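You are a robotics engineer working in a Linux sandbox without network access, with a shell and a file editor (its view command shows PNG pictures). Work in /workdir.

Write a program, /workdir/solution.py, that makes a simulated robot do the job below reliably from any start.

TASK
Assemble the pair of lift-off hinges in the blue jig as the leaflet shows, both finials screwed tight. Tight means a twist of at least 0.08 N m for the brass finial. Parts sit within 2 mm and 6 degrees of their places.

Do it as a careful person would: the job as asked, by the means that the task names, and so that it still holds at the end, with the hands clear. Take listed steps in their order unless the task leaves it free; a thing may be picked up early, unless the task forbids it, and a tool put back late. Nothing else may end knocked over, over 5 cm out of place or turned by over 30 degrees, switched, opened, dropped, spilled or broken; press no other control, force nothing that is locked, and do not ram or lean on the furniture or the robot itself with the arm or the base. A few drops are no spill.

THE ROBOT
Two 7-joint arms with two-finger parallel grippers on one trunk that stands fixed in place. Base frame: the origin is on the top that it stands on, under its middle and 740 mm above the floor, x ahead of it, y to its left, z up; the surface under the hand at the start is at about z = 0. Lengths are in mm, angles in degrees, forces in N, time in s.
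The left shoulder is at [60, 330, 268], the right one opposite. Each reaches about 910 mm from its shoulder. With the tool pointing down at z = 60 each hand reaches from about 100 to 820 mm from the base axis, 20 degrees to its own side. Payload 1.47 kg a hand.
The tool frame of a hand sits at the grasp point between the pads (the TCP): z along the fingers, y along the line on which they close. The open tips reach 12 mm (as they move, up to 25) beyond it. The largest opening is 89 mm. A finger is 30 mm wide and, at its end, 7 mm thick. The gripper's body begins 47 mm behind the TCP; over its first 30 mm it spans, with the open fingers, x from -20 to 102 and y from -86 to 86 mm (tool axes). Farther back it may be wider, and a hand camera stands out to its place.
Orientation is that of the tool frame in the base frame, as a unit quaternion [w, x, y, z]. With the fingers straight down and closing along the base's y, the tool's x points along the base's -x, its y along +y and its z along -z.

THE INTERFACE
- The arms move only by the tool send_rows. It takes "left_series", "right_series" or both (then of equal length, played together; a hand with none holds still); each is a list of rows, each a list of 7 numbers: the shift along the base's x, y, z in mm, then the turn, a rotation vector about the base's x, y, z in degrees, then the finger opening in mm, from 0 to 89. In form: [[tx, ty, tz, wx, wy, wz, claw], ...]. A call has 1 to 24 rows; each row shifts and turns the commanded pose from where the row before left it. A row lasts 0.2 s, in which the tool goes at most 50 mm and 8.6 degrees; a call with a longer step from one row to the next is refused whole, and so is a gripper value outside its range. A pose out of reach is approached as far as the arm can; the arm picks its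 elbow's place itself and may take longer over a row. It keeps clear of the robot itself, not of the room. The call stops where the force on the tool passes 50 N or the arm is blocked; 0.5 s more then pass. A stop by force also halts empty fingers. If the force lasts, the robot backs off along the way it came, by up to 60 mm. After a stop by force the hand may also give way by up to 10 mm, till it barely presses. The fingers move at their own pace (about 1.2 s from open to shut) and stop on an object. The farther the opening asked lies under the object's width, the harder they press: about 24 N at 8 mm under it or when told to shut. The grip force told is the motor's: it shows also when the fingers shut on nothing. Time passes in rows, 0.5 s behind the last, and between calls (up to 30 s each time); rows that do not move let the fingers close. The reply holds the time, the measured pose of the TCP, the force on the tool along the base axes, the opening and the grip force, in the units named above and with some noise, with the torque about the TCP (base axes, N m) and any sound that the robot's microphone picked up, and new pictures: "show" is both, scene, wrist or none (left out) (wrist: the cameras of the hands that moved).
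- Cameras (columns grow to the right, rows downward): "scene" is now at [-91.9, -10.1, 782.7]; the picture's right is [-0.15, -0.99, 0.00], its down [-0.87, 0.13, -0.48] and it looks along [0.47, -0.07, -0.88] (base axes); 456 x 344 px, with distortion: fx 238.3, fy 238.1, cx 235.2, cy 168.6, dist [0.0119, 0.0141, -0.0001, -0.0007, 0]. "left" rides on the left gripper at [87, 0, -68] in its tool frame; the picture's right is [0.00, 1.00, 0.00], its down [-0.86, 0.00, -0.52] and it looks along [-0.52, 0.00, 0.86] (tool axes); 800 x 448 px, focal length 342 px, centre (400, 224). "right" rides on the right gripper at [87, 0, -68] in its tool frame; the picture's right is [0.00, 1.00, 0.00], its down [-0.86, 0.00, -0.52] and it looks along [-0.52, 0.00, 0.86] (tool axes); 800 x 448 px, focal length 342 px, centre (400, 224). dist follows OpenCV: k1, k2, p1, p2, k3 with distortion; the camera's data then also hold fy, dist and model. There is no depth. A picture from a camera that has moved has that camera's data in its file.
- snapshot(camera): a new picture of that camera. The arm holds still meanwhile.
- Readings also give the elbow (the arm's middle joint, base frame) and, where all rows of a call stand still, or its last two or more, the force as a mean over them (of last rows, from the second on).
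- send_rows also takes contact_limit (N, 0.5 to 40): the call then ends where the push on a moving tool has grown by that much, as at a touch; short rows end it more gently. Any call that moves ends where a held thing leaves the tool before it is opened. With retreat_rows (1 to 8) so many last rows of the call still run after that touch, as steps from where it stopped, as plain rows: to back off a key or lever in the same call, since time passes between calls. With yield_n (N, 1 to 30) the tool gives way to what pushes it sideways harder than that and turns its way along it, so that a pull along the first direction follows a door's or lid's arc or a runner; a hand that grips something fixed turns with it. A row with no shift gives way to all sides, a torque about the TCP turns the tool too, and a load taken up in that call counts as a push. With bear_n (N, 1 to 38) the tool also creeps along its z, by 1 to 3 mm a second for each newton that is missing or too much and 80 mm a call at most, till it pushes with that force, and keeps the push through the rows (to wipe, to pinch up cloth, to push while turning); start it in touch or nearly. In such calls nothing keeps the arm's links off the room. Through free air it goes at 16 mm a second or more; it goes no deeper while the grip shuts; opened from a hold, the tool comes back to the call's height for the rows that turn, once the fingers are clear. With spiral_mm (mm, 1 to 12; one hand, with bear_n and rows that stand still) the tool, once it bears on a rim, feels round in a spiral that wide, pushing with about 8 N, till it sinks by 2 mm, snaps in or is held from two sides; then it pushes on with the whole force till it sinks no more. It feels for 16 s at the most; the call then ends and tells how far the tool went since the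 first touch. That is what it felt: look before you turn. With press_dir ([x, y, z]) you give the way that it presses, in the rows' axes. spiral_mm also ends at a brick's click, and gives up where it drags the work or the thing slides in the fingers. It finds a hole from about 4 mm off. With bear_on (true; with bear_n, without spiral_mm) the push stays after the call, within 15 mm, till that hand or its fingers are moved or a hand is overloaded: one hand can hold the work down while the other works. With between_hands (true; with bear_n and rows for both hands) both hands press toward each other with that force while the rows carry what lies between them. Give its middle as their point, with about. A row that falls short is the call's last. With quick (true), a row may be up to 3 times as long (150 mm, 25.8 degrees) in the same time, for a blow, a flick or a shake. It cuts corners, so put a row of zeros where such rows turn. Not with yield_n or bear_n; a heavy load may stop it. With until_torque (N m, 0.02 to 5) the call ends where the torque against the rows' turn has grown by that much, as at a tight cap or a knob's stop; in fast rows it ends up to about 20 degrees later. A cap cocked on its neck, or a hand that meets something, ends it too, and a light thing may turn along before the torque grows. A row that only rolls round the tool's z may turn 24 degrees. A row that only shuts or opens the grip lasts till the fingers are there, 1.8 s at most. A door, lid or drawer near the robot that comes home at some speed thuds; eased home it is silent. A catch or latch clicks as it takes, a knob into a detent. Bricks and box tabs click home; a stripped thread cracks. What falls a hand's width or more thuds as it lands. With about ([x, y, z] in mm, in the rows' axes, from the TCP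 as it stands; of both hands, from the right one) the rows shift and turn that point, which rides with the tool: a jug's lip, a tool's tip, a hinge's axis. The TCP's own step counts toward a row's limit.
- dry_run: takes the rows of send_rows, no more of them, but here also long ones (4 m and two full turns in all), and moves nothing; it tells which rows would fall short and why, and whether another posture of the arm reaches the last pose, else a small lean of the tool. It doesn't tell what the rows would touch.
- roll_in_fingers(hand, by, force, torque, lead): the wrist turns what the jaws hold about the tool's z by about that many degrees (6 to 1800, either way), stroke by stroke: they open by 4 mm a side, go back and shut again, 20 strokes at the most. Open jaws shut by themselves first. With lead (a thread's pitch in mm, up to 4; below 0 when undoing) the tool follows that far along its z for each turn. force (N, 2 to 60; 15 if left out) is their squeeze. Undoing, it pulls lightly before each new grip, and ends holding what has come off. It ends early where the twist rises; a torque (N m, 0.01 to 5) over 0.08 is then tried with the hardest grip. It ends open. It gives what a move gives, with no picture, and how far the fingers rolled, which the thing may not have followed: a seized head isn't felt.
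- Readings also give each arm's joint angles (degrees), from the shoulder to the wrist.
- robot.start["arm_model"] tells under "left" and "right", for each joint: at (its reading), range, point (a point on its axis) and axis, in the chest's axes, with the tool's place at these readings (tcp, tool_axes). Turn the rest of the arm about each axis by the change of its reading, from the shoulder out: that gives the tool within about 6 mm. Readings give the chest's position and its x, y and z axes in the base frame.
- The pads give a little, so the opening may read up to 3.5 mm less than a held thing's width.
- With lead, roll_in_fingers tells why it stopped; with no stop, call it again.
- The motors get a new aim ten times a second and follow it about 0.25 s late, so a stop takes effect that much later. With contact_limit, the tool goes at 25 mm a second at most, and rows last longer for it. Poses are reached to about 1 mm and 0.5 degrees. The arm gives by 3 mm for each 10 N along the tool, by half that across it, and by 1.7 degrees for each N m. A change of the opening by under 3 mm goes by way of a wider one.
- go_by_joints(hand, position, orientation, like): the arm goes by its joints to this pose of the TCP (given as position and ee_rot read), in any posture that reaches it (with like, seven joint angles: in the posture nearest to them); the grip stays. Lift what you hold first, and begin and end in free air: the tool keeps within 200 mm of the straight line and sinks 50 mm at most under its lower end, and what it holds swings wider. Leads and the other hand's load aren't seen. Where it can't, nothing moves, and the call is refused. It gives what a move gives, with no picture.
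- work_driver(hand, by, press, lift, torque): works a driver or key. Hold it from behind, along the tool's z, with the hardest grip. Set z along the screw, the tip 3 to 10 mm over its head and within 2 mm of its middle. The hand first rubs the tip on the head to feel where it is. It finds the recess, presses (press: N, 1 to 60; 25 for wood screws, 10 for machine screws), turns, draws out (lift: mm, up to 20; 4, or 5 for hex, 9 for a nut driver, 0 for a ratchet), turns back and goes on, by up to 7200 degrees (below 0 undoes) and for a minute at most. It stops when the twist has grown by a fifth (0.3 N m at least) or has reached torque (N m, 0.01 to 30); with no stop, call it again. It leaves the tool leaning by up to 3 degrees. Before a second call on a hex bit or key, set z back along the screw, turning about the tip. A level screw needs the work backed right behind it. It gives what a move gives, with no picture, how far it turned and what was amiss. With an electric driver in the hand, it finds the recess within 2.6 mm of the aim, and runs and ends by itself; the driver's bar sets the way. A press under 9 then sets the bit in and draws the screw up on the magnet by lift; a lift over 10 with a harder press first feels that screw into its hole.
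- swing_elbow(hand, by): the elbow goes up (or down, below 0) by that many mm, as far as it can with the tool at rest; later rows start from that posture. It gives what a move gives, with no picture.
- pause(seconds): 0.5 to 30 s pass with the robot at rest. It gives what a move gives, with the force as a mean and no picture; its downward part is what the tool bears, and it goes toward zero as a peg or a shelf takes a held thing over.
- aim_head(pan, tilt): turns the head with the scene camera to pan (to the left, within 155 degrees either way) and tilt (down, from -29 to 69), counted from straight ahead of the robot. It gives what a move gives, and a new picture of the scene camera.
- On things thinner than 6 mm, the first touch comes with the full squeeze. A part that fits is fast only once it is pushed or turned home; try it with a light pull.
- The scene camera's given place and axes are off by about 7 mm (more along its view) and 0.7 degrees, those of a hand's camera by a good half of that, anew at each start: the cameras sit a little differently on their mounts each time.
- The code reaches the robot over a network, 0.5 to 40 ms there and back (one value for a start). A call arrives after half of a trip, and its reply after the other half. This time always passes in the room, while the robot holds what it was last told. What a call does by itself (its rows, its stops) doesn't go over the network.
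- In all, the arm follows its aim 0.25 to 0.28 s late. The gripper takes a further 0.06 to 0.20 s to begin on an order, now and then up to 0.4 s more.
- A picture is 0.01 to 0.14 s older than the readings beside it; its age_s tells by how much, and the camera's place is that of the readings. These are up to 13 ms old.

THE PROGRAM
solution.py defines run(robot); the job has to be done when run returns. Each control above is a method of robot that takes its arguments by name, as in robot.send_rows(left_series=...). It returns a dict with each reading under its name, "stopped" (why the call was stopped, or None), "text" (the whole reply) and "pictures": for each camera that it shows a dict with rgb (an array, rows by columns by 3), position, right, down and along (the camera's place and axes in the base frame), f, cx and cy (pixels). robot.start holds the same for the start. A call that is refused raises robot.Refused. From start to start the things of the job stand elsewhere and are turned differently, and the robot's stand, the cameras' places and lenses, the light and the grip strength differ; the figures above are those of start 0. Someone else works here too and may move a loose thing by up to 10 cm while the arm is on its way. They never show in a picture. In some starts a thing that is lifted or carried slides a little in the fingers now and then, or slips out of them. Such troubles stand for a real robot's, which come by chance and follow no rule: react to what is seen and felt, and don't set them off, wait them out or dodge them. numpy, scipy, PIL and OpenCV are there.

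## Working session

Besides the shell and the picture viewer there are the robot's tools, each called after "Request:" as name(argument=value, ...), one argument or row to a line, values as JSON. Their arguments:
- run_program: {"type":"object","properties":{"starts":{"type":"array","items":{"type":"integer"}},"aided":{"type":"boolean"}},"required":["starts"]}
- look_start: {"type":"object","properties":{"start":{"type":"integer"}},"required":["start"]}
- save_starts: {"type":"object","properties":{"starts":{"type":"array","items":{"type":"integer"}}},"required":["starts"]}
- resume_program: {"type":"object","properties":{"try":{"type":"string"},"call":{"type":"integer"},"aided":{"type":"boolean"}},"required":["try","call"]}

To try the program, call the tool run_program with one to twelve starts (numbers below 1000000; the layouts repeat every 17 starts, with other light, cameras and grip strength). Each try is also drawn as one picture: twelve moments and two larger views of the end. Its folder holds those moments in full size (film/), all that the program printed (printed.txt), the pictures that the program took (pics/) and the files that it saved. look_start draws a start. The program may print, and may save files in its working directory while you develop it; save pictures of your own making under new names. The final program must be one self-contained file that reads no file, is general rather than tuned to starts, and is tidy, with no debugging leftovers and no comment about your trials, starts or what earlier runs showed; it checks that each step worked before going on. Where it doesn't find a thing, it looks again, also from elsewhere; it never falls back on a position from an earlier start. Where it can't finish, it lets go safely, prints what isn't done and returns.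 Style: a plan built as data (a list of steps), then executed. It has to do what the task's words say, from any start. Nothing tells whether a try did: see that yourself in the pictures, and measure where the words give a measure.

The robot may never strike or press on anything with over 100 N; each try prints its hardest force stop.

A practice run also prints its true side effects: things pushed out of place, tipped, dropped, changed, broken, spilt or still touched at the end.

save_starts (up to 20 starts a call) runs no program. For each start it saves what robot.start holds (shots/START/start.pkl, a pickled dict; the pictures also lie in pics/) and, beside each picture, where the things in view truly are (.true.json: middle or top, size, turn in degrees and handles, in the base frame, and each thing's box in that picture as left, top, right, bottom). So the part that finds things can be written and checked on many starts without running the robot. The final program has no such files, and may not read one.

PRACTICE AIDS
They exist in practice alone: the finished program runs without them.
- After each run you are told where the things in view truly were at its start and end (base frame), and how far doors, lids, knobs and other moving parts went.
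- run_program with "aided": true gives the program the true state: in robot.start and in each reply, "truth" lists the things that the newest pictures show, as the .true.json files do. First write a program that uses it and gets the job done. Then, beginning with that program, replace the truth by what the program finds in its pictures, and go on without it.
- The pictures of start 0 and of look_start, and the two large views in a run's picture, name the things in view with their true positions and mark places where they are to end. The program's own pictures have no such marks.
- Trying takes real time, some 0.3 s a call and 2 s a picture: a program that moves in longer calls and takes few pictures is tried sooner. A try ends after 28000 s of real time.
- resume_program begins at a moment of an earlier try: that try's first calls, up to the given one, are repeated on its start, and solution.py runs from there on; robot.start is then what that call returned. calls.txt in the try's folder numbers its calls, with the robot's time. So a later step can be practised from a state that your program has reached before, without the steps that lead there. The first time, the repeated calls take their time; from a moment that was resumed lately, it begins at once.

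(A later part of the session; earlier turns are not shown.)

View /tmp/m.png

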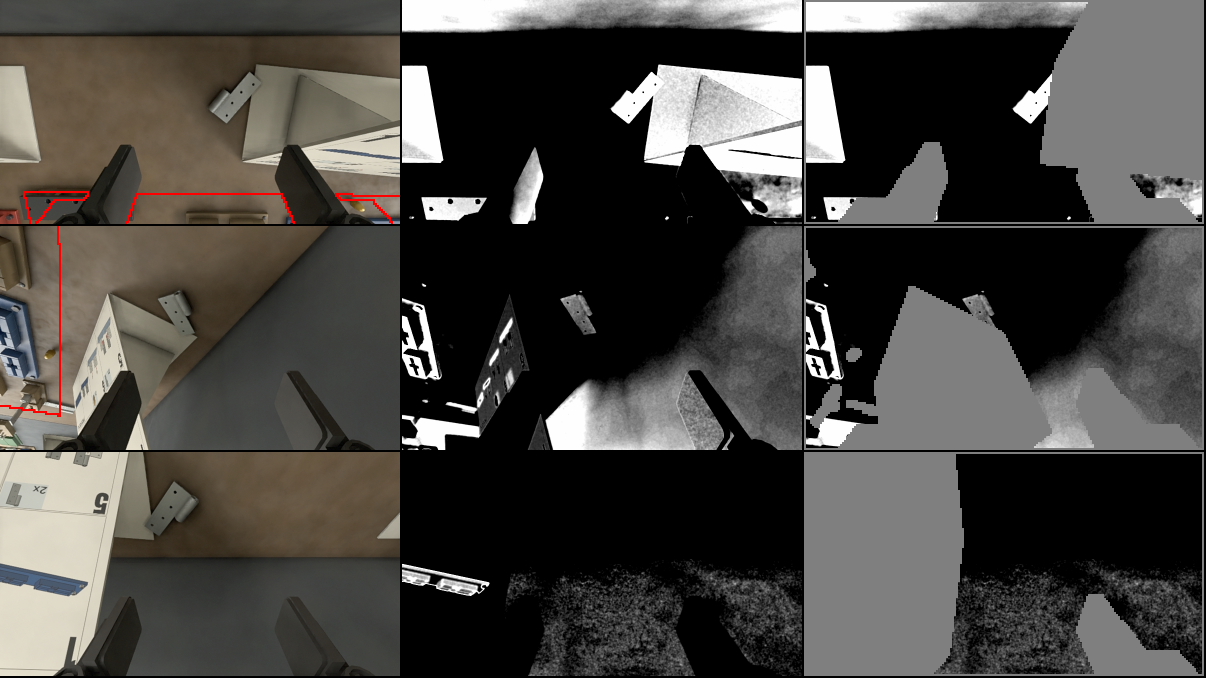

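```bash
cd /workdir; cmp solution.py dev/solution_051.py && echo same; diff -r src dev/src_051; wc -l src/*.py; grep -n "def colours" -A45 src/30_vision.py
```

```text
same
diff -r src/60_bench.py dev/src_051/60_bench.py
73,76c73
<         """The leaning sheet with its prop, and the flat foot behind it, which is as pale as steel."""
<         foot = Pose(pose.R @ turn(Y, -LEAFLET_LEAN), pose.p * (1, 1, 0))
<         self.leaflet = [Body("leaflet", solid([((0, -212, -6), (170, 212, 297))]), pose),
<                         Body("leaflet", solid([((0, -210, 0), (194, 210, 2))]), foot)]
---
>         self.leaflet = [Body("leaflet", solid([((0, -212, -6), (170, 212, 297))]), pose)]
   252 src/10_geometry.py
   113 src/20_shapes.py
   257 src/30_vision.py
   153 src/40_search.py
   171 src/50_arm.py
   243 src/55_grasps.py
   216 src/60_bench.py
   209 src/70_crew.py
   505 src/80_job.py
  2119 total
56:    def colours(self):
57-        """For each colour, how well each pixel fits it, from -1 to 1. The table top serves as white balance."""
58-        red, green, blue = np.moveaxis(np.log(cv2.GaussianBlur(self.rgb.astype(np.float32), (0, 0), 0.8) + 4), -1, 0)
59-        tones, floor = np.dstack([blue - red, green - (red + blue) / 2, green]), self.patches(0)
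60-        table = (np.abs(floor[..., 0] - 275) < 145) & (np.abs(floor[..., 1]) < 600) & self.uncovered([])
61-        cool, yellow, light = np.moveaxis(tones - np.median(tones[2::4, 2::4][table | ~table.any()], axis=0), -1, 0)
62-        grey = np.minimum((cool - 0.18) / 0.07, (0.7 - cool) / 0.1)
63-        warm_or_bright = np.maximum((-cool - 0.15) / 0.15, (light - 0.7) / 0.2)
64-        fits = {"steel": np.minimum(grey, (light + 0.5) / 0.2), "paper": np.minimum(grey + 0.5, (light - 0.3) / 0.1),
65-                "brass": np.minimum((yellow - 0.16) / 0.06, warm_or_bright), "blue": (cool - 0.8) / 0.15,
66-                "glare": (np.min([red, green, blue], axis=0) - 5.33) / 0.04}
67-        return {name: np.clip(values, -1, 1).astype(np.float16) for name, values in fits.items()}
68-
69-    def evidence(self, colour, free):
70-        """The fit to a colour on the free patches, and 0 elsewhere. Glare speaks for steel, and against no colour."""
71-        free = cv2.erode(free.astype(np.uint8), np.ones((3, 3), np.uint8), borderValue=0)
72-        fits = np.maximum(self.colours[colour], np.minimum(self.colours["glare"], int(colour == "steel")))
73-        return fits * cv2.resize(free, self.rgb.shape[1::-1], interpolation=cv2.INTER_NEAREST)
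74-
75-    def pick(self, image, points):
76-        column, row = np.moveaxis(np.clip(self.project(points) + 0.5, 0, self.size - 1).astype(int), -1, 0)
77-        return image[row, column].astype(np.float32)
78-
79-    def project(self, points):
80-        q = self.camera.local(points)
81-        return q[..., :2] / np.maximum(q[..., 2:], 1.0) * self.focal + self.centre
82-
83-    def rays(self, pixels):
84-        flat = (np.asarray(pixels, float) - self.centre) / self.focal
85-        return unit(np.concatenate([flat, np.ones(flat.shape[:-1] + (1,))], -1) @ self.camera.R.T)
86-
87-    def on_level(self, pixels, z):
88-        """Where the rays through these pixels meet the height z."""
89-        rays, eye = self.rays(pixels), self.camera.p
90-        return eye + rays * ((z - eye[2]) / np.minimum(rays[..., 2:], -0.05))
91-
92-    def sees(self, points, others=(), margin=6):
93-        """Which points are in the picture, and hidden neither by the fingers nor by the other bodies."""
94-        camera, pixels = self.camera, self.project(points)
95-        seen = (camera.local(points)[:, 2] > 25) & inside(pixels, margin, self.size - margin)
96-        screens = [(body.shape, body.pose, -0.2) for body in others]
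97-        if self.opening is not None:
98-            screens.append((hand_shape(round(self.opening), False), self.tool, -0.3))
99-        for shape, pose, swell in screens:
100-            if seen.any():
101-                seen[seen] = ~shape.hides(pose.local(points[seen]), pose.local(camera.p), swell)
```

```bash
cd /workdir; cat dev/y8.py; echo ------; cat dev/y9.py; echo ------; cat src/60_bench.py
```

```text
import sys; sys.path.insert(0,'/workdir/dev')
from y1 import *
b,c,names=pickle.load(open('/tmp/b159.pkl','rb')); cal.update(c); run='052_start159'
part=b.parts['door leaf',1]; V=[pv(run,n) for n in ('204_left','207_left','211_left')]; spot=b.jig.at(OUTSKIRTS[0])
for new in (0,1):
    if new: b.set_leaflet(b.leaflet[0].pose)
    print('spots',np.round(Search(part.kind,V,b.known(part)).spots((430,10,3),(710,350,51))))
    S=b.sightings(part,V,[],spot,200); print(new,[B(x) for x in S[:3]])
mosaic([crop(v,[S[0],b.leaflet[1]],220,2,at=vec(620,140,5)) for v in V],cols=3)
------
import sys; sys.path.insert(0,'/workdir/dev')
from y1 import *
b,c,names=pickle.load(open('/tmp/b159.pkl','rb')); cal.update(c); run='052_start159'
part=b.parts['door leaf',1]; V=[pv(run,n) for n in ('204_left','207_left','211_left')]
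b.set_leaflet(b.leaflet[0].pose); s=Search(part.kind,V,b.known(part)); ims=[]
for v,m in zip(V,s.maps):
    f=v.patches(0); t=(np.abs(f[...,0]-275)<145)&(np.abs(f[...,1])<600)&v.uncovered([])
    im=draw(v,[]); T=cv2.resize(t.astype(np.uint8),(800,448),interpolation=0); im[cv2.morphologyEx(T,cv2.MORPH_GRADIENT,np.ones((5,5)))>0]=(0,0,255)
    print(v.index,t.mean(),np.median(v.rgb[2::4,2::4][t],axis=0) if t.any() else None)
    g=lambda a:cv2.cvtColor((127+127*a.astype(np.float32)).astype(np.uint8),cv2.COLOR_GRAY2BGR)
    ims+=[cv2.resize(x,None,fx=.5,fy=.5,interpolation=cv2.INTER_AREA) for x in (im,g(v.colours['steel']),g(m))]
mosaic(ims,cols=3)
------


# ---------------------------------------------------------------- what stands on the table

# A part's place in the jig: its yaw at the left station, its height, and how far above that it begins to enter.
PLACES = {"frame leaf": (90, 10, 18), "pin": (0, 22, 35), "ring": (0, 57, 41), "door leaf": (-90, 10, 35),
          "finial": (0, 105, 4)}
# Where a part is first looked for, on the jig's left: its yaw, its middle, and how far round that it may lie.
STORES = {"frame leaf": (90, (20, 239, 58), 0), "pin": (0, (-85, 195, 46), 0), "ring": (0, (-85, 240, 27), 75),
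          "door leaf": (-90, (20, 330, 58), 900), "finial": (0, (0, 240, 13), 900)}
LOOSE = ("finial", "door leaf")
HOLDERS = (("rack", rack_shape, (20, 280, 0)), ("block", block_shape, (-85, 240, 0)))
LEAFLET_MIDDLE, LEAFLET_LEAN = (230, 0, 134), 29.5
PATCH = vec(-290, -470, 0), vec(190, 470, 0)      # the corners of this job's patch of the table, from the jig
FREE_TOP = vec(-400, -590, 0), vec(380, 470, 0)   # the same for all of the table on which a part can roll about
KEEP_CLEAR = (((390, -700, 0), (490, 700, 500)),                                      # the wall
              ((-420, 470, 0), (390, 900, 45)), ((-420, 670, 0), (390, 900, 200)),    # the neighbours' things
              ((-420, -680, 0), (390, -900, 200)))
CONVINCING = 0.42                                 # the least merit at which a part counts as found
FAINT, PLAIN = 0.38, 0.48                         # the supports at which an assembled part may be, and is, still there


def name_of(kind, side):
    return f"{HANDS[side < 0]} {kind}"


class Part(Body):
    def __init__(self, kind, side, jig):
        (yaw, height, self.entry), (store_yaw, store, self.scatter) = PLACES[kind], STORES[kind]
        self.side, self.goal = side, jig @ Pose(turn(Z, side * yaw), (0, side * STATION, height))
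        self.store = jig @ Pose(turn(Z, side * store_yaw), vec(1, side, 1) * store) @ Pose(None, -SHAPES[kind].middle)
        super().__init__(kind, SHAPES[kind], self.store)
        self.name = name_of(kind, side)
        self.sure, self.done = False, False      # whether its pose is known, and whether it is assembled
        self.failures, self.misses = 0, 0        # how often a step with it went wrong, and how often it did not enter
        self.fumbles = collections.Counter()     # how often each sort of grasp was tried where it lies

    def ways_in_store(self):
        """Its poses in its holder. A pin that has fallen back into its hole may lean there, to any side."""
        hole = Pose(None, (0, 0, 8))
        leans = itertools.product((4, 8), range(0, 360, 20)) if self.kind == "pin" else ()
        return [self.store] + [self.store @ hole @ Pose(turn(turn(Z, bearing) @ X, lean)) @ hole.inv()
                               for lean, bearing in leans]

    def off_goal(self):
        """How far it is from its place: aside and in height (mm), and in angle (degrees)."""
        shift = self.middle - self.goal.at(self.shape.middle)
        yaw, _, tilt = map(angle_between, self.pose.R.T, self.goal.R.T)
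        if self.kind in ("pin", "ring"):
            tilt = min(tilt, 180 - tilt)
        return norm(shift[:2]), shift[2], max(tilt, yaw) if "leaf" in self.kind else tilt


class Bench:
    def __init__(self):
        self.table = Body("table", solid([((-200, -900, -40), (800, 900, 0))]), Pose())
        self.posts = [Body("robot", solid(rods=[(0, 70, 50), (0, 350, 42)]), Pose())]
        self.posts += [Body("robot", solid(rods=[(0, 14, 65), (0, 330, 51)]), Pose(None, SHOULDER * (1, side, 0)))
                       for side in SIDES]
        self.jig, self.fixtures, self.leaflet, self.limits, self.parts = Pose(None, (300, 0, 0)), [], [], [], {}

    def known(self, but=None):
        return [*self.posts, *self.fixtures, *self.leaflet, *(part for part in self.parts.values() if part is not but)]

    def obstacles(self, but=None):
        return self.known(but) + self.limits

    def hinges(self):
        """The two hinges as they will stand in the end."""
        return [part.moved(part.goal) for part in self.parts.values()]

    def set_leaflet(self, pose):
        """The leaning sheet with its prop, and the flat foot behind it, which is as pale as steel."""
        foot = Pose(pose.R @ turn(Y, -LEAFLET_LEAN), pose.p * (1, 1, 0))
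        self.leaflet = [Body("leaflet", solid([((0, -212, -6), (170, 212, 297))]), pose),
                        Body("leaflet", solid([((0, -210, 0), (194, 210, 2))]), foot)]

    def glimpse_jig(self, view):
        """Finds the jig roughly. The leaflet behind it, the wall and the neighbours' patches are kept clear of."""
        search = Search("jig", [view], self.posts)
        for spot in search.spots((100, -500, 12), (600, 500, 12), 5)[:1]:
            pose = search.standing(spot, (30, 30), 80, np.eye(3))[0]
            self.jig = Pose(pose.R, pose.p * (1, 1, 0))
            R = self.jig.R @ turn(Y, LEAFLET_LEAN)
            self.set_leaflet(Pose(R, self.jig.at(LEAFLET_MIDDLE) - R @ SHAPES["leaflet"].middle))
            self.limits = [Body("limit", solid([zone]), Pose(None, self.jig.p)) for zone in KEEP_CLEAR]
            return True
        return False

    def measure_fixtures(self, views):
        """Fits the jig, the racks and the blocks, and with them the hand cameras' places on their mounts."""
        layout = [("jig", SHAPES["jig"], vec(0, 0, 0))]
        layout += [(kind, shape(side), place * vec(1, side, 1)) for kind, shape, place in HOLDERS for side in SIDES]
        plates, calibrations = Shape(), list(dict.fromkeys(view.calibration for view in views))
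        for _, shape, place in layout:
            plates.box(*(shape.boxes[0] + place), "top")

        def fitted(pose, mounts, reaches):
            for calibration, mount in zip(calibrations, mounts):
                calibration.mount = mount
            whole = Body("jig", plates, Pose(pose.R, pose.p * (1, 1, 0)), FLAT)
            fit([whole], views, reaches, calibrations=calibrations, spacing=5)
            bodies = [Body(kind, shape, whole.pose @ Pose(None, place), np.divide(FLAT, 5))
                      for kind, shape, place in layout]
            fit(bodies, views, (3, 2, 2), calibrations=calibrations, spacing=3)
            support = np.mean([body.support for body in bodies])
            return support, bodies, [calibration.mount for calibration in calibrations]

        search = Search("jig", views, self.posts)
        rough = search.standing(self.jig.at(search.shape.middle), (40, 40), 10, self.jig.R)[0]
        best = fitted(rough, np.zeros((2, 6)), (16, 12, 8, 6, 4))
        for shift in (5 * Y, -5 * Y, 5 * X, -5 * X, 12 * Y, -12 * Y):
            again = fitted(best[1][0].pose.shifted(shift), np.divide(best[2], 2), (12, 8, 6, 4))
            best = max(best, again, key=lambda result: result[0])
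        support, self.fixtures, _ = fitted(best[1][0].pose, best[2], (3,))
        self.jig = self.fixtures[0].pose
        if support < 0.55:
            raise Trouble("the pictures do not show the jig clearly")

    def measure_leaflet(self, views, scene):
        def fitted(pose):
            sheet = Body("leaflet", SHAPES["leaflet"], pose, (10, 10, 0.3, 0.05, 0.05, 2), Pose(None, pose.p))
            fit([sheet], views, (20, 14, 8, 4, 2), spacing=5)
            return sheet

        middle, axes = self.jig.at(LEAFLET_MIDDLE), self.jig.R @ turn(Y, LEAFLET_LEAN)
        rough = [Search("leaflet", seen, self.posts).standing(middle, (110, 220), 20, axes)[0]
                 for seen in ([scene], [scene, *views])]
        shifts = list(itertools.product((0, -25, 25), (0, -12, 12, -30, 30), (0,)))
        sheets = [fitted(pose.shifted(shift)) for pose in rough for shift in shifts]
        self.set_leaflet(max(sheets, key=lambda sheet: sheet.support).pose)

    def list_parts(self, views):
        self.parts = {}
        for kind in PLACES:
            for side in SIDES:
                part = self.parts[kind, side] = Part(kind, side, self.jig)
                part.sure = self.recognise(part, views, [] if part.scatter else [part.store], part.middle, part.scatter)
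            left, right = self.parts[kind, 1], self.parts[kind, -1]
            if left.middle[1] < right.middle[1]:
                left.pose, left.sure, right.pose, right.sure = right.pose, right.sure, left.pose, left.sure

    def stack(self, side):
        """What is assembled at a station, from the bottom up."""
        return [part for part in self.parts.values() if part.side == side and part.done]

    def fit_parts(self, parts, views, slack, screens=()):
        """Assembled parts fitted from where they were and from their places. Each is told its better fit's support."""
        pairs = [(part.moved(part.pose, slack), part.moved(part.goal, slack)) for part in parts]
        screens = [*self.fixtures[:1], *screens]
        for bodies in zip(*pairs):
            fit(bodies, views, (6, 4, 2, 2), screens, spacing=1.5)
        bodies = [max(pair, key=lambda body: body.support) for pair in pairs]
        for part, body in zip(parts, bodies):
            part.support = body.support * has_its_colour(body, views, bodies + screens)
        return bodies

    def measure_hinge(self, side, views, screens=()):
        """Fits what is assembled at a station, where it has a little play. Returns how far its top stands aside."""
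        stack = self.stack(side)
        if not stack:
            return np.zeros(3)
        bodies = self.fit_parts(stack, views, (0.5, 0.5, 0.01, 0.01, 0.01, 1), screens)
        shown = [body.pose.p - part.goal.p for part, body in zip(stack, bodies)
                 if part.support > 0.45 and part.kind != "ring"]
        aside = ([stack[-1].pose.p - stack[-1].goal.p] + shown)[-1] * (1, 1, 0)
        for part in stack:
            part.pose = part.goal.shifted(aside)
        return aside

    def unseen(self, side, least):
        """The assembled parts that the last fit should have shown, and found less support for than this."""
        covered = ("pin", "ring") if self.parts["door leaf", side].done else ()
        return [part for part in self.stack(side) if part.support < least and part.kind not in covered]

    def require_hinge(self, side):
        """Takes back the assembled parts that are not seen any more."""
        missing = self.unseen(side, FAINT)
        for part in missing:
            part.done, part.sure = False, False
        if missing:
            raise Trouble(f"the {missing[0].name} is no longer seen in its place")

    def review(self, views):
        """Finds all the loose parts anew."""
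        for part in self.parts.values():
            if part.scatter and not part.done:
                part.sure = self.recognise(part, views, [part.pose], part.middle, 130)

    def sightings(self, part, views, guesses, centre, reach):
        """The part as fitted at the guessed poses, and where its colour shows within reach of centre; the best first."""
        known, found = self.known(part), []
        for pose in guesses:
            middle = pose.at(part.shape.middle)
            body = Search(part.kind, views, known, middle).confirm(pose, (1, 1, 1, 0.5, 0.5, 1))
            if body.merit > CONVINCING and norm(body.middle - middle) < 5:
                body.merit += 0.03
                found.append(body)
                centre, reach = middle, min(reach, 1.5 * part.shape.length) * (middle[2] < 40)
        corners = self.jig.p + (PATCH if reach > 300 else FREE_TOP)
        lo, hi = np.clip(centre - reach, *corners), np.clip(centre + reach, *corners)
        for bottom, top in ((3, 51), (57, 123)) if reach else ():
            spots = Search(part.kind, views, known).spots((*lo[:2], bottom), (*hi[:2], top))
            found += [Search(part.kind, views, known, spot).part_at(spot) for spot in spots[:4]]
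            if part.kind == "pin" and top > PIN_LENGTH:
                found += [Search(part.kind, views, known, spot).upright_under(spot) for spot in spots[:25]]
            if any(body.merit > CONVINCING for body in found):
                break
        return sorted(found, key=lambda body: -body.merit)

    def recognise(self, part, *search):
        """Takes the part to be at the best of its sightings. Tells whether that is convincing."""
        found = [body for body in self.sightings(part, *search) if body.merit > CONVINCING]
        for body in found[:1]:
            part.pose = body.pose
        return bool(found)
```

```bash
cd /workdir; cat src/80_job.py
```

```text
# ---------------------------------------------------------------- handling the parts

TIGHT = 0.12                                    # N m, with a margin over the twist that is asked for
DETOUR = {FIT: 0, PASS: 3, STAND: 6, SHIFT: 10, PUSH: 12}
IN_FINGERS = (3, 0.1, 0.05, 0.1, 0.05, 0.1)     # the slack of a part that has not slid, in the tool's axes
SLID = (1.5, 0.3, 5, 1, 10, 1)                  # the same for one that has: it sinks and tips
TRIES = 14                                      # for each step


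def pads(width):
    """The middle of the pads' ends, in the tool's axes."""
    return Pose(None, (0, 0, tip_reach(width) - 8))


def settled(planned, seen, width):
    """A hold as shutting fingers leave it: centred and squared by them, and otherwise as seen."""
    slide = pads(width).step_to(seen @ planned.inv() @ pads(width)) * (1, 0, 1, 0, 1, 0)
    return pads(width).nudged(slide) @ pads(width).inv() @ planned


class Job:
    def __init__(self, robot):
        self.robot, self.bench = robot, Bench()
        self.crew, self.stuck = Crew(robot, self.bench), False

    # Taking hold

    def station_poses(self, arm, part, hold):
        """The tool's poses that put a part so held in its place, the fingers astride the plates; the best first."""
        holds = [hold] if "leaf" in part.kind else [Pose(axes_from(hold.R[:, 2], x), hold.p) for x in (Y, -Y)]
        return sorted((part.goal @ hold.inv() for hold in holds), key=arm.strain)

    def ways_to_take(self, part, grasps, others):
        """The ranks, arms and grasps that there is room for; the best first."""
        options, ways = [], []
        for grasp in grasps:
            rank = DETOUR[grasp.use] + 4 * part.fumbles[grasp.use] + grasp.cost + 0.4 * part.failures * RANDOM.random()
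            ranks = [(rank + arm.strain(grasp.tool) + norm(arm.wrist(grasp.tool)) / 500
                      + (grasp.use == FIT and arm.strain(self.station_poses(arm, part, grasp.hold)[0])), arm)
                     for arm in self.crew.arms]
            options.append((min(rank for rank, _ in ranks), ranks, grasp))
        for _, ranks, grasp in sorted(options, key=lambda option: option[0]):
            room = len(ways) < 60 and grasp.room(part, others)
            ways += [(rank + 5 / room, arm, grasp) for rank, arm in ranks if room]
        return sorted(ways, key=lambda way: way[0])

    def approach(self, part, worst):
        """Brings a hand over the best grasp. Returns the arm and the grasp."""
        others = self.bench.obstacles(part)
        ways = self.ways_to_take(part, [grasp for grasp in useful_grasps(part) if grasp.use <= worst], others)
        if worst == PUSH and (not ways or ways[0][0] > DETOUR[SHIFT] + 2):
            ways += self.ways_to_take(part, TightSpot(part, others, self.crew.arms).grasps(), others)
        ways.sort(key=lambda way: way[0])
        part.fumbles.update(grasp.use for _, _, grasp in ways[:1])
        for arm in self.crew.arms:
            self.crew.rise(arm)

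        def options():
            for _, arm, grasp in ways:
                arm.claw = grasp.opening
                yield arm, grasp.above(HOVER), [grasp.tool], grasp

        rows, (arm, _, _, grasp) = self.crew.reach_for(options())
        arm.grip(grasp.opening)
        arm.go(rows)
        return arm, grasp

    def look_again(self, arm, part):
        """Checks from above a part that it is still there. Returns the small move that the picture adds to its pose."""
        view, known = arm.look(), self.bench.known(part)
        if view.sees(part.pose.at(part.shape.skin[0]), known).mean() < 0.4:
            return Pose()
        seen = Search(part.kind, [view], known, part.middle).confirm(part.pose, FLAT)
        if seen.merit > 0.35 and norm(seen.middle - part.middle) < 4:
            return seen.pose @ part.pose.inv()
        if sum(part.fumbles.values()) % 3:      # the third time, the views from round about outweigh this one
            raise Trouble(f"the {part.name} is not where it was")
        return Pose()

    def take(self, part, worst=PUSH):
        """Shuts a hand on the part where it lies, or pushes it to where that can be done. Returns the arm."""
        arm, grasp = self.approach(part, worst)
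        part.sure, change = False, self.look_again(arm, part)
        grasp.tool, part.pose = Pose(grasp.tool.R, change.at(grasp.tool.p)), change @ grasp.part_pose
        hand = Body("hand", hand_shape(round(grasp.width)), grasp.above(-3))
        grazing = grasp.use in (PASS, STAND, SHIFT) and hand.room([self.bench.table, *self.bench.fixtures]) < -0.5
        arm.creep(grasp.above(18), 0.8)
        arm.creep(grasp.above(6), 0.4)
        if arm.feel(grasp.above(-4 * grazing), 6, 1.5):
            if arm.pose.p[2] > grasp.tool.p[2] + 4:
                raise Trouble(f"the fingers met something on their way to the {part.name}")
            arm.move(arm.aim.shifted(0.6 * (tip_reach(grasp.width) - tip_reach(grasp.opening)) * Z))
        if grasp.use == PUSH:
            arm.feel(arm.aim.shifted(grasp.stroke), 12, 3)
            part.pose = part.pose.shifted(arm.pose.p - grasp.tool.p)
            arm.move(arm.aim.shifted(-4 * unit(grasp.stroke)))
        else:
            self.clasp(arm, part, grasp)
        if grasp.use == FIT:
            self.check_hold(arm, [arm.look()])
        return arm

    def clasp(self, arm, part, grasp):
        arm.grip(0)
        if not max(1.5, grasp.width - 4) < arm.opening < grasp.width + 2.5:
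            arm.grip(grasp.opening)
            raise Trouble(f"the fingers did not shut on the {part.name} as they should")
        arm.load, arm.use, arm.hold_width = part, grasp.use, arm.opening
        arm.hold = settled(grasp.hold, arm.pose.inv() @ part.pose, grasp.width)

    def lift(self, arm):
        """Raises the hand, and draws what it has just taken out of what that stood in."""
        if arm.feel(arm.aim.shifted(35 * Z), 20, 5):
            self.let_go(arm)
            raise Trouble("the part does not come free")

    def pick_up(self, part):
        self.lift(self.take(part))
        part.fumbles.clear()

    def let_go(self, arm):
        arm.load = None
        arm.grip(arm.opening + 14)

    def fit_hold(self, arm, views, slack, slide=(0, 0, 0)):
        """The held part fitted to pictures, the first of them by its own hand, from a slide (x, z, tilt) on."""
        tool, (x, z, tilt) = views[0].tool, slide
        pivot = tool @ pads(arm.opening)
        slid = pivot.nudged(vec(x, 0, z, 0, tilt, 0))
        body = arm.load.moved(slid @ pivot.inv() @ tool @ arm.hold, slack, slid)
        hand = Body("hand", hand_shape(round(arm.opening), False), tool)
        fit([body], views, (6, 4, 2, 2), [hand], spacing=1.5, depth_slack=4)
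        return body

    def has_slid(self, arm, view):
        return drift(arm.load.moved(view.tool @ arm.hold), view, arm.hold_view) > 0.8

    def check_hold(self, arm, views):
        """Finds how the part lies in the fingers. Its own hand's picture tells enough only if it has not slid."""
        arm.hold_view = views[0]
        if arm.load.kind == "pin" and not views[1:]:    # seen from its end, it is known better from how it was taken
            return
        best = self.fit_hold(arm, views, SLID if views[1:] else IN_FINGERS)
        for scale in (1, 2, 3) if views[1:] else ():
            for slide in scale * np.array(list(itertools.product((0, -3, 3), (0, 3), (0, -4, 4))))[1:]:
                body = self.fit_hold(arm, views, SLID, slide)
                if body.support > best.support + 0.02:
                    best = body
            if best.support > 0.6:
                break
        if best.support > 0.4:
            arm.hold = views[0].tool.inv() @ best.pose
            arm.load.pose = arm.pose @ arm.hold

    # Turning a part upright

    def meetings(self, giver, taker):
        """Poses for both hands, and the taker's spin, at which a long part can change hands; the best first."""
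        part, options = giver.load, []
        in_hand = axes_from(giver.hold.R[:, 2], Z)
        for x, swing, slope in itertools.product((300, 350), (0, 20, -20, 40, -40), (45, 30, 60)):
            R = axes_from(turn(Z, swing) @ turn(X, taker.side * (slope - 90)) @ Z, -Z) @ in_hand.T
            tool = Pose(R, vec(x, 0, 225) - R @ giver.hold.at(part.shape.middle))
            for spin in (0, 180) if "leaf" in part.kind else range(0, 360, 45):
                grip = tool_from_above(part.kind, spin)
                taking = tool @ giver.hold @ grip
                rank = (giver.strain(tool) + taker.strain(taking) + ("leaf" in part.kind) * spin / 400
                        + taker.strain(self.station_poses(taker, part, grip.inv())[0]))
                options.append((rank + 0.2 * part.failures * RANDOM.random(), tool, taking, grip))
        for _, tool, taking, grip in sorted(options, key=lambda option: option[0]):
            hand, others = Body("hand", hand_shape(25), taking), [giver.hand.moved(tool), *self.bench.obstacles(part)]
            if self.crew.room(giver, tool) >= 15 and hand.room(others) >= 12:
                if taker.can_follow(taker.sweep([taking.nudged(vec(0, 0, -90, 0, 0, 0)), taking])):
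                    yield giver, tool, [], grip

    def hand_over(self, giver):
        """The other hand takes the part by its upper end."""
        part, taker = giver.load, self.crew.other(giver)
        self.crew.park(taker)
        part.fumbles[PASS] += 1
        rows, (_, _, _, grip) = self.crew.reach_for(self.meetings(giver, taker))
        giver.go(rows)

        def behind(distance):
            return (part.pose @ grip).nudged(vec(0, 0, -distance, 0, 0, 0))

        width = FROM_ABOVE[part.kind][2]
        taker.grip(width + 21)
        taker.go(self.crew.reach_for([(taker, behind(100), [behind(0)])])[0])
        try:
            views = [giver.look(), taker.look()]
            self.check_hold(giver, views)
            giver.grip(0)
            taker.move(behind(50), 15)
            self.check_hold(giver, [giver.look(), taker.look(), views[1]])
            giver.grip(0)
            taker.creep(behind(30), 0.8)
            taker.creep(behind(0))
            self.clasp(taker, part, Grasp(FIT, behind(0), part.pose, width, 0))
        except Trouble:
            taker.move(taker.aim.nudged(vec(0, 0, -70, 0, 0, 0)), 15)
            raise
        self.let_go(giver)
        giver.move(giver.aim.nudged(vec(0, 0, -60, 0, 0, 0)), 12)
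        self.check_hold(taker, [taker.look(), giver.look()])
        self.crew.park(giver)

    def laid_down(self, arm):
        """The load, turned to rest on the table as far as the hand can lean for it, with its middle over the origin."""
        part, (_, normal, axis) = arm.load, arm.load.pose.R.T
        if arm.use in (FIT, STAND) or part.kind == "ring" or part.kind == "finial" and axis[2] > 0.9:
            righting = rotation_between(axis, Z * np.sign(axis[2] + (arm.use != SHIFT)))
        elif "leaf" in part.kind and abs(normal[2]) < 0.9:
            righting = rotation_between(normal, Z * math.copysign(1, normal[2]))
        else:
            aslant = 0.2 * arm.pose.R[:, 0] * (axis @ arm.pose.R[:, 2]) * (abs(axis[2]) > 0.9)
            righting = rotation_between(axis, (axis + aslant) * (1, 1, 0))
        for share in (1, 0.8, 0.6, 0.4, 0.2, 0):
            R = from_rotvec(share * to_rotvec(righting)) @ part.pose.R
            if (R @ arm.hold.R.T)[2, 2] < -0.45:
                break
        pose = Pose(R, -R @ part.shape.middle)
        lowest = min(body.heights.min() for body in arm.bodies(pose @ arm.hold.inv()))
        return part.moved(pose.shifted(-lowest * Z))

    def free_places(self, arm):
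        """Tool poses that set the load down on the table with room to take it again; the best first."""
        part, bench, resting = arm.load, self.bench, self.laid_down(arm)
        others = bench.obstacles(part) + bench.hinges()
        grasps = sorted(useful_grasps(resting), key=lambda grasp: DETOUR[grasp.use] + grasp.cost)
        grasps = list(itertools.islice((grasp for grasp in grasps if grasp.room(resting, [])), 3))
        spots = bench.jig.p * (1, 1, 0) + [(x, y, 0) for x in range(-150, 151, 25) for y in range(-400, 401, 25)]
        spare = np.min([body.gap(spots + 10 * Z) for body in others], axis=0) - part.shape.length / 2
        costs = [25 / np.clip(clear, 1, 60) + norm(spot - part.middle) / 600 for spot, clear in zip(spots, spare)]
        options = []
        for i, yaw in itertools.product([i for i in np.argsort(costs)[:60] if spare[i] > 18], range(0, 360, 30)):
            move = Pose(turn(Z, yaw), spots[i])
            later = min((taker.strain(move @ grasp.tool) for grasp in grasps for taker in self.crew.arms), default=0)
            now = arm.strain(move @ resting.pose @ arm.hold.inv())
            options.append((costs[i] + now + later + 0.4 * part.failures * RANDOM.random(), move))
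        for _, move in sorted(options, key=lambda option: option[0]):
            tool, body = move @ resting.pose @ arm.hold.inv(), part.moved(move @ resting.pose)
            again = (Grasp(grasp.use, move @ grasp.tool, body.pose, grasp.width, 0) for grasp in grasps)
            if Body("hand", hand_shape(round(arm.opening + 14)), tool).room(others) >= 10:
                if not grasps or any(grasp.room(body, others) > 6 for grasp in again):
                    yield arm, tool.shifted(60 * Z), [tool]

    def free_slots(self, arm):
        """Tool poses that stand a leaf or a pin, held upright, in a holder."""
        part = arm.load
        others = [other for other in self.bench.parts.values() if other is not part]
        for side in (arm.side, -arm.side) if COLOURS[part.kind] == "steel" and arm.use == FIT else ():
            store = self.bench.parts[part.kind, side].store
            if part.moved(store).room(others) > 5:
                tool = store @ arm.hold.inv()
                yield arm, tool.shifted(60 * Z), [tool]

    def set_down(self, arm):
        part = arm.load
        rows, (_, _, (tool,)) = self.crew.reach_for(itertools.chain(self.free_slots(arm), self.free_places(arm)))
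        arm.go(rows)
        if not arm.feel(tool.shifted(6 * Z), 3.5, 4):
            arm.feel(tool.shifted(-10 * Z), 2.5, 1)
        self.let_go(arm)
        arm.feel(arm.aim.shifted(35 * steepest(tool.R[:, 1])), 7, 5)
        part.sure = False

    def fetch(self, part):
        """Gets the part into a hand, held for assembly; or returns None if it turns out to be in its place."""
        for _ in range(10):
            arm = self.crew.holder(part)
            if arm is None:
                if not part.sure:
                    self.crew.find(part)
                if self.in_place(part):
                    return None
                self.clear_station(part)
                self.pick_up(part)
            elif arm.use == FIT:
                return arm
            elif arm.use == PASS and part.fumbles[PASS] < 2:
                self.hand_over(arm)
            else:
                self.set_down(arm)
        raise Trouble(f"the {part.name} cannot be taken as assembly needs it")

    # Assembly

    def in_place(self, part):
        aside, above, angle = part.off_goal()
        return aside < 2.5 and -2.5 < above < (6 if part.kind == "finial" else 2.5) and angle < 6

    def clear_station(self, part):
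        """Takes off what comes after a part and is at its station, should the part itself have left."""
        hinge = [other for other in self.bench.parts.values() if other.side == part.side]
        for later in hinge[:hinge.index(part):-1]:
            if later.off_goal()[0] < 10:
                later.done = False
                self.make_room(later)

    def carry_to_station(self, arm):
        """Brings the part over its place. Returns the tool's pose that would put it there, and the hinge's offset."""
        part, others = arm.load, self.bench.obstacles(arm.load)
        rows, (_, _, (tool,)) = self.crew.reach_for((arm, tool.shifted((part.entry + 30) * Z), [tool])
                                                    for tool in self.station_poses(arm, part, arm.hold)
                                                    if arm.hand.moved(tool.shifted(Z)).room(others) > 0.5)
        goal = tool @ arm.hold
        arm.go(rows)
        views = [arm.look()]
        self.bench.measure_hinge(part.side, views, [part, arm.fingers])
        if part.misses or self.has_slid(arm, views[0]) or self.bench.unseen(part.side, PLAIN):
            side_view = self.crew.side_view(arm)
            arm.grip(0)
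            views = [arm.look(), side_view]
        self.check_hold(arm, views)
        aside = self.bench.measure_hinge(part.side, views, [part, arm.fingers])
        self.bench.require_hinge(part.side)
        return goal @ arm.hold.inv(), aside + turn(Z, 137 * part.misses) @ X * min(0.5 * part.misses, 1.5)

    def lower(self, arm, tool, aside):
        """Lowers the part onto its place till it rests. Tells how far short of it that is.

        A finial gets its last look higher up: once its thread has caught, lifting it would bring the door leaf along.
        """
        part, entering = arm.load, tool.shifted(aside + arm.load.entry * Z)
        poised = entering.shifted((8 if part.kind == "finial" else 3) * Z)
        past_plate = -3 * part.side * self.bench.jig.R[:, 1] * (part.kind in ("ring", "door leaf"))
        arm.creep(poised.shifted(14 * Z + past_plate), 0.8)
        arm.creep(poised.shifted(4 * Z + past_plate), 0.4)
        arm.creep(poised, 0.4)
        if part.failures < 4 and self.has_slid(arm, arm.look()):
            raise Trouble(f"the {part.name} has slid in the {arm.name} hand")
        force = 10 if "leaf" in part.kind else 5
        if part.kind == "finial":
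            arm.feel(entering.shifted(-8 * Z), force, 1)
        elif not arm.feel(entering.shifted(-8 * Z), force, 2):
            arm.feel(tool.shifted(-0.5 * Z), force, 3)
        return arm.pose.p[2] - tool.p[2]

    def withdraw(self, arm):
        part = arm.load
        part.misses += 1
        self.lift(arm)
        raise Trouble(f"the {part.name} does not enter")

    def seat(self, part):
        """Puts a part in its place. One that sticks after it has entered is let go: pulling might bring others out."""
        arm = self.fetch(part)
        if arm:
            short = self.lower(arm, *self.carry_to_station(arm))
            if short > part.entry - 6:
                self.withdraw(arm)
            self.let_go(arm)
            part.sure = False
            arm.move(arm.aim.shifted(65 * Z), 15)
            views = [arm.look()]
            goal = part.goal.shifted(self.bench.measure_hinge(part.side, views, [part]))
            search = Search(part.kind, views, self.bench.known(part), part.middle)
            seen = search.confirm(goal, (0.3, 0.3, 3, 0.1, 0.1, 1))
            part.pose = seen.pose
            if seen.merit < CONVINCING or not self.in_place(part):
                self.crew.find(part)
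        if not self.in_place(part):
            raise Trouble(f"the {part.name} is not in its place")
        part.done = True

    def screw(self, part):
        arm = self.fetch(part)
        if arm:
            short = self.lower(arm, *self.carry_to_station(arm))
            if short < 1:
                self.withdraw(arm)
        else:
            arm = self.take(part, FIT)
        arm.load, part.sure = None, False
        for _ in range(3):
            arm.read(self.robot.roll_in_fingers(hand=arm.name, by=720, lead=1.1, torque=TIGHT))
            arm.aim, arm.claw, ending = arm.pose, arm.opening, arm.stopped or ""
            if ending:
                break
        arm.move(arm.aim.shifted(45 * Z), 15)
        self.crew.find(part)
        if self.in_place(part) and part.off_goal()[1] > 2.5 and not ending:
            arm = self.take(part, FIT)
            self.lift(arm)
            self.set_down(arm)
            raise Trouble(f"the {part.name} does not take the thread")
        if not ("rose to the torque" in ending and self.in_place(part) and part.off_goal()[1] < 2):
            raise Trouble(f"the {part.name} is not tight")
        part.done = True

    def inspect(self, side):
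        """Measures the parts that show of a finished hinge, and returns them."""
        shown = [part for part in self.bench.parts.values() if part.side == side and part.kind != "pin"]
        views = self.crew.look_round(self.bench.parts["ring", side])
        for part, body in zip(shown, self.bench.fit_parts(shown, views, (1, 1, 1, 1, 1, 2))):
            part.pose = body.pose
        return shown

    def nudge(self, finial):
        """Takes a hinge by its finial to the middle of the play that it has."""
        arm = self.take(finial, FIT)
        arm.load, target = None, arm.pose.p + finial.goal.p - finial.pose.p
        for _ in range(2):
            arm.feel(arm.aim.shifted((target - arm.pose.p) * (1, 1, 0)), 5, 1)
        self.let_go(arm)
        arm.move(arm.aim.shifted(45 * Z), 15)

    def check(self, finial):
        for allowed in (1.1, 1.4, math.inf):
            shown = self.inspect(finial.side)
            if finial.off_goal()[0] < allowed:
                break
            self.nudge(finial)
        for part in shown:
            aside, above, angle = part.off_goal()
            if part.support < FAINT or max(aside, abs(above)) > 2 or angle > 6:
                raise Trouble(f"the {part.name} is not seen in its place")

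    # Preparation

    def survey(self):
        crew, bench = self.crew, self.bench
        for arm in crew.arms:
            crew.park(arm)
        scene = next((view for view in crew.scene() if bench.glimpse_jig(view)), None)
        if scene is None:
            raise Trouble("the jig is nowhere to be seen")
        views = crew.overview()
        bench.measure_fixtures(views)
        bench.measure_leaflet(views, scene)
        bench.list_parts(views)

    def in_the_way(self, part):
        """Tells whether a loose part lies against another, or where the hinges leave too little room to take it."""
        bench, hinges = self.bench, self.bench.hinges()
        later = [body for body in bench.obstacles(part) if not isinstance(body, Part) or body.kind in LOOSE] + hinges
        rooms = (grasp.room(part, later) for _, _, grasp in self.ways_to_take(part, useful_grasps(part), later)[:10])
        neighbours = hinges + [other for other in bench.parts.values() if other is not part]
        return part.room(neighbours) < 8 or max(rooms, default=0) < 3

    def make_room(self, part):
        for _ in range(5):
            if self.crew.holder(part):
                self.set_down(self.crew.holder(part))
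            if not part.sure:
                self.crew.find(part)
            if not self.in_the_way(part) or part.failures > 6 and part.room(self.bench.hinges()) > 3:
                return
            self.pick_up(part)
        raise Trouble(f"the {part.name} stays in the way")

    def leave(self):
        for arm in self.crew.arms:
            self.crew.park(arm)

    # Working through a plan

    def attempt(self, count, step, *keys):
        """Tries a step that was tried count times before, with no other part in hand. Tells whether it worked."""
        crew, parts = self.crew, [self.bench.parts[key] for key in keys]
        try:
            for arm in crew.arms * self.stuck:
                crew.park(arm)
            for arm in crew.arms:
                if arm.load and (arm.load not in parts or count % 5 == 4):
                    self.set_down(arm)
            if count % 3 == 2 and parts and not crew.holder(parts[0]):
                self.bench.review(crew.overview())
            self.stuck = False
            getattr(self, step)(*parts)
            return True
        except (Trouble, self.robot.Refused) as trouble:
            print(f"{step}: {trouble}")
            self.stuck = isinstance(trouble, (Stuck, self.robot.Refused))
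            for part in parts:
                part.sure, part.failures = False, part.failures + 1
            return False

    def execute(self, plan):
        """Does the steps in order, going back to any whose part has left its place. Returns those left undone."""
        tries, finished = collections.Counter(), set()
        while True:
            undone = [step for step in plan
                      if step not in finished or step[0] == "seat" and not self.bench.parts[step[1]].done]
            if not undone or tries[undone[0]] == TRIES:
                return undone
            if self.attempt(tries[undone[0]], *undone[0]):
                finished.add(undone[0])
            tries[undone[0]] += 1


PLAN = [("survey",)]
PLAN += [("make_room", (kind, side)) for kind in LOOSE for side in SIDES]
PLAN += [("seat", (kind, side)) for kind in ("frame leaf", "pin", "ring", "door leaf") for side in SIDES]
PLAN += [(step, ("finial", side)) for step in ("screw", "check") for side in SIDES]


def run(robot):
    job = Job(robot)
    undone = job.execute(PLAN) + job.execute([("leave",)])
    if undone:
        print("Not done:", ", ".join(" ".join([step, *(name_of(*key) for key in keys)]) for step, *keys in undone))
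```

```bash
cd /workdir; sed -n 1,56p src/30_vision.py; cat dev/y1.py; cat src/40_search.py | head -70
```

```text
# ---------------------------------------------------------------- pictures, and fitting shapes to them

MOUNT = Pose(turn(Z, 90) @ turn(X, -31.14), (86.69, 0, -67.91))   # a hand camera's design place on the tool


class Calibration:
    """What a camera's given pose is off by: on its mount, and as a shift against the arm's own readings."""

    def __init__(self):
        self.mount = np.zeros(6)
        self.shift = np.zeros(3)


class View:
    """One picture with its camera."""

    def __init__(self, picture, calibration, opening=None):
        self.rgb = np.asarray(picture["rgb"])
        axes = np.column_stack([picture["right"], picture["down"], picture["along"]])
        self.given = Pose(Rotation.from_matrix(axes).as_matrix(), picture["position"])
        self.focal = vec(picture["f"], picture.get("fy", picture["f"]))
        self.centre = vec(picture["cx"], picture["cy"]) - 0.5
        self.size = vec(*self.rgb.shape[1::-1])
        self.calibration = calibration
        self.opening = opening

    @property
    def camera(self):
        return self.given.nudged(self.calibration.mount).shifted(self.calibration.shift)

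    @property
    def tool(self):
        """Where the hand that bears the camera stood."""
        return (self.given @ MOUNT.inv()).shifted(self.calibration.shift)

    def features(self):
        """Brightness and two colour differences, in which edges are sought."""
        tone = (self.rgb.astype(np.float32) / 255 + 0.01) ** 0.6
        red, green, blue = tone[..., 0], tone[..., 1], tone[..., 2]
        return np.dstack([cv2.GaussianBlur(tone.mean(axis=2), (0, 0), 0.6),
                          cv2.GaussianBlur(red - blue, (0, 0), 1.0) * 0.6,
                          cv2.GaussianBlur(green - (red + blue) / 2, (0, 0), 1.0) * 0.6])

    def patches(self, level):
        """For each patch of 4 x 4 pixels, the point behind it at this height."""
        return self.on_level(np.stack(np.meshgrid(*(np.arange(1.5, size, 4) for size in self.size)), -1), level)

    def uncovered(self, bodies, level=0.0):
        points = self.patches(level)
        return self.sees(points.reshape(-1, 3), bodies, 0).reshape(points.shape[:2])

    def colours(self):
import sys; sys.path.insert(0,'/workdir/dev')
from off import *
import json
cal={}
def pv(run,name):
    cam=name.split('_')[1]; d=json.load(open(f'/workdir/runs/{run}/pics/{name}.json'))
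    v=View(dict(d,rgb=cv2.imread(f'/workdir/runs/{run}/pics/{name}.png')[...,::-1]),cal.setdefault(cam,Calibration()),None if cam=='scene' else 89); v.index=name; return v
def setup(run,scene,over):
    b=Bench(); sc=pv(run,scene); b.glimpse_jig(sc); V=[pv(run,n) for n in over]
    b.measure_fixtures(V); b.measure_leaflet(V,sc)
    for k in PLACES:
        for s in SIDES:
            p=b.parts[k,s]=Part(k,s,b.jig)
            if k!='finial': p.pose=p.goal; p.done=True
    return b,V
if __name__=='__main__':
    run='043_start107'; names=sorted(n[:-4] for n in os.listdir(f'/workdir/runs/{run}/pics') if n.endswith('png'))
    b,V=setup(run,'452_scene',names[3:15])
    r=b.parts['finial',-1]; r.pose=Pose(None,(401,-329,0))
    f=b.parts['finial',1]; f.pose=Pose(None,(288,-47,-3))
    print('overview',[B(x) for x in b.sightings(f,V,[f.store],f.middle,1000)])
    rest=names[15:]
    for i,spot in enumerate(b.jig.at(OUTSKIRTS)[[0,1,2,3,4,6,7,8,9]]):
        W=[pv(run,n) for n in rest[3*i:3*i+3]]
        print(spot.round(),[B(x) for x in b.sightings(f,W,[],spot,200)])
    s=Search('finial',V,b.known(f)); at=vec(330,-3,122)[None]
    print([(v.index,bool(v.sees(at,b.known(f))[0]),float(v.pick(v.colours['brass'],at)[0]),float(v.pick(m,at)[0])) for v,m in zip(s.views,s.maps)])


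# ---------------------------------------------------------------- finding things by colour and outline

class Search:
    """Looks for a kind of thing in some views, past the bodies that are already known."""

    def __init__(self, kind, views, known, spot=None):
        self.kind, self.shape, self.known = kind, SHAPES[kind], known
        self.mirrors = COLOURS[kind] == "steel"     # if so, its steep faces may show the colour of the table
        self.near = [] if spot is None else [body for body in known if body.gap(spot) < 90]
        if spot is not None:
            views = [view for view in views if view.sees(spot[None])[0]]
            views = sorted(views, key=lambda view: norm(view.camera.p - spot))[:5]
        self.views, self.maps = views, []
        for view in views:
            free = view.uncovered([body for body in known if body.kind not in FIXTURES])
            if self.near:
                free &= view.uncovered([body for body in self.near if body.kind in FIXTURES], spot[2] + 4)
            self.maps.append(view.evidence(COLOURS[kind], free))

    def spots(self, lo, hi, cell=3.0):
        """The middles of the patches between two corners on whose colour the views agree, largest first."""
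        grid = np.stack(np.meshgrid(*(np.arange(a, b + 1, step) for a, b, step in zip(lo, hi, (cell, cell, 2 * cell))),
                                    indexing="ij"), -1)
        votes = [view.pick(image, grid) for view, image in zip(self.views, self.maps)]
        agreed = np.sum(votes, axis=0) / (np.count_nonzero(votes, axis=0) + 0.7 * (len(votes) > 1) + 1e-3)
        plan = (agreed.max(axis=2) > 0.45).astype(np.uint8)
        plan = cv2.morphologyEx(plan, cv2.MORPH_CLOSE, np.ones((3, 3), np.uint8))
        _, labels, stats, _ = cv2.connectedComponentsWithStats(plan)
        _, width, length = np.sort(np.ptp(self.shape.bounds, axis=0))
        least = (3 * width if self.mirrors else 0.2 * width * length) / cell ** 2
        weight = np.maximum(agreed - 0.3, 0) ** 2
        return [np.average(grid[labels == i].reshape(-1, 3), axis=0, weights=weight[labels == i].ravel())
                for i in 1 + np.argsort(-stats[1:, cv2.CC_STAT_AREA]) if stats[i, cv2.CC_STAT_AREA] >= least]

    def cover(self, turns, middles):
        """For many poses at once: the colour evidence inside the silhouettes, and their size."""
        points, areas = self.shape.skin
        points = (points - self.shape.middle) @ turns.transpose(0, 2, 1) + middles[:, None]
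        areas = areas @ turns.transpose(0, 2, 1)
        trust = np.clip(2 * unit(areas)[..., 2] - 0.3, 0.05, 1) if self.mirrors else 1
        total, size = np.zeros((2, len(turns)))
        for view, image in zip(self.views, self.maps):
            values, sight = view.pick(image, points), (view.camera.p - middles) / 250
            values = np.maximum(values, trust * values)
            seen = np.maximum(areas @ (sight / (sight ** 2).sum(axis=1, keepdims=True) ** 1.5)[:, :, None], 0)[..., 0]
            total, size = total + (values * seen).sum(axis=1), size + (np.abs(values) * seen).sum(axis=1)
        return total - size * 0.03 * np.maximum(-points[..., 2].min(axis=1), 0), size

    def climb(self, turns, middles, spread, keep=12):
        """Improves the best of these poses by random steps; spread is their first size, in the base's axes."""
        best = np.argsort(-self.cover(turns, middles)[0])[:keep]
        turns, middles = turns[best], middles[best]
        for scale in np.geomspace(1, 0.15, 16):
            steps = RANDOM.normal(size=(len(turns), 24, 6)) * spread * scale
            steps *= RANDOM.random(steps.shape) < 0.45
            steps[:, 0] = 0
            turns = from_rotvec(steps[..., 3:].reshape(-1, 3)) @ np.repeat(turns, 24, axis=0)
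            middles = (middles[:, None] + steps[..., :3]).reshape(-1, 3)
            scores = self.cover(turns, middles)[0].reshape(-1, 24)
            best = (scores.argmax(axis=1) + 24 * np.arange(len(scores)))[np.argsort(-scores.max(axis=1))]
            turns, middles = turns[best], middles[best]
        return [Pose(R, middle - R @ self.shape.middle) for R, middle in zip(turns, middles)]

    def standing(self, middle, reach, yaws, axes):
        """Likely poses of a big thing that stands on the table within reach of middle, turned by up to yaws."""
        offsets = RANDOM.uniform(-1, 1, (1500, 3)) * (*reach, 0)
        turns = from_rotvec(np.outer(RANDOM.uniform(-yaws, yaws, 1500), Z)) @ axes
        return self.climb(turns, middle + offsets, vec(*np.multiply(reach, 0.15), 0, 0, 0, 0.2 * yaws), 5)
```

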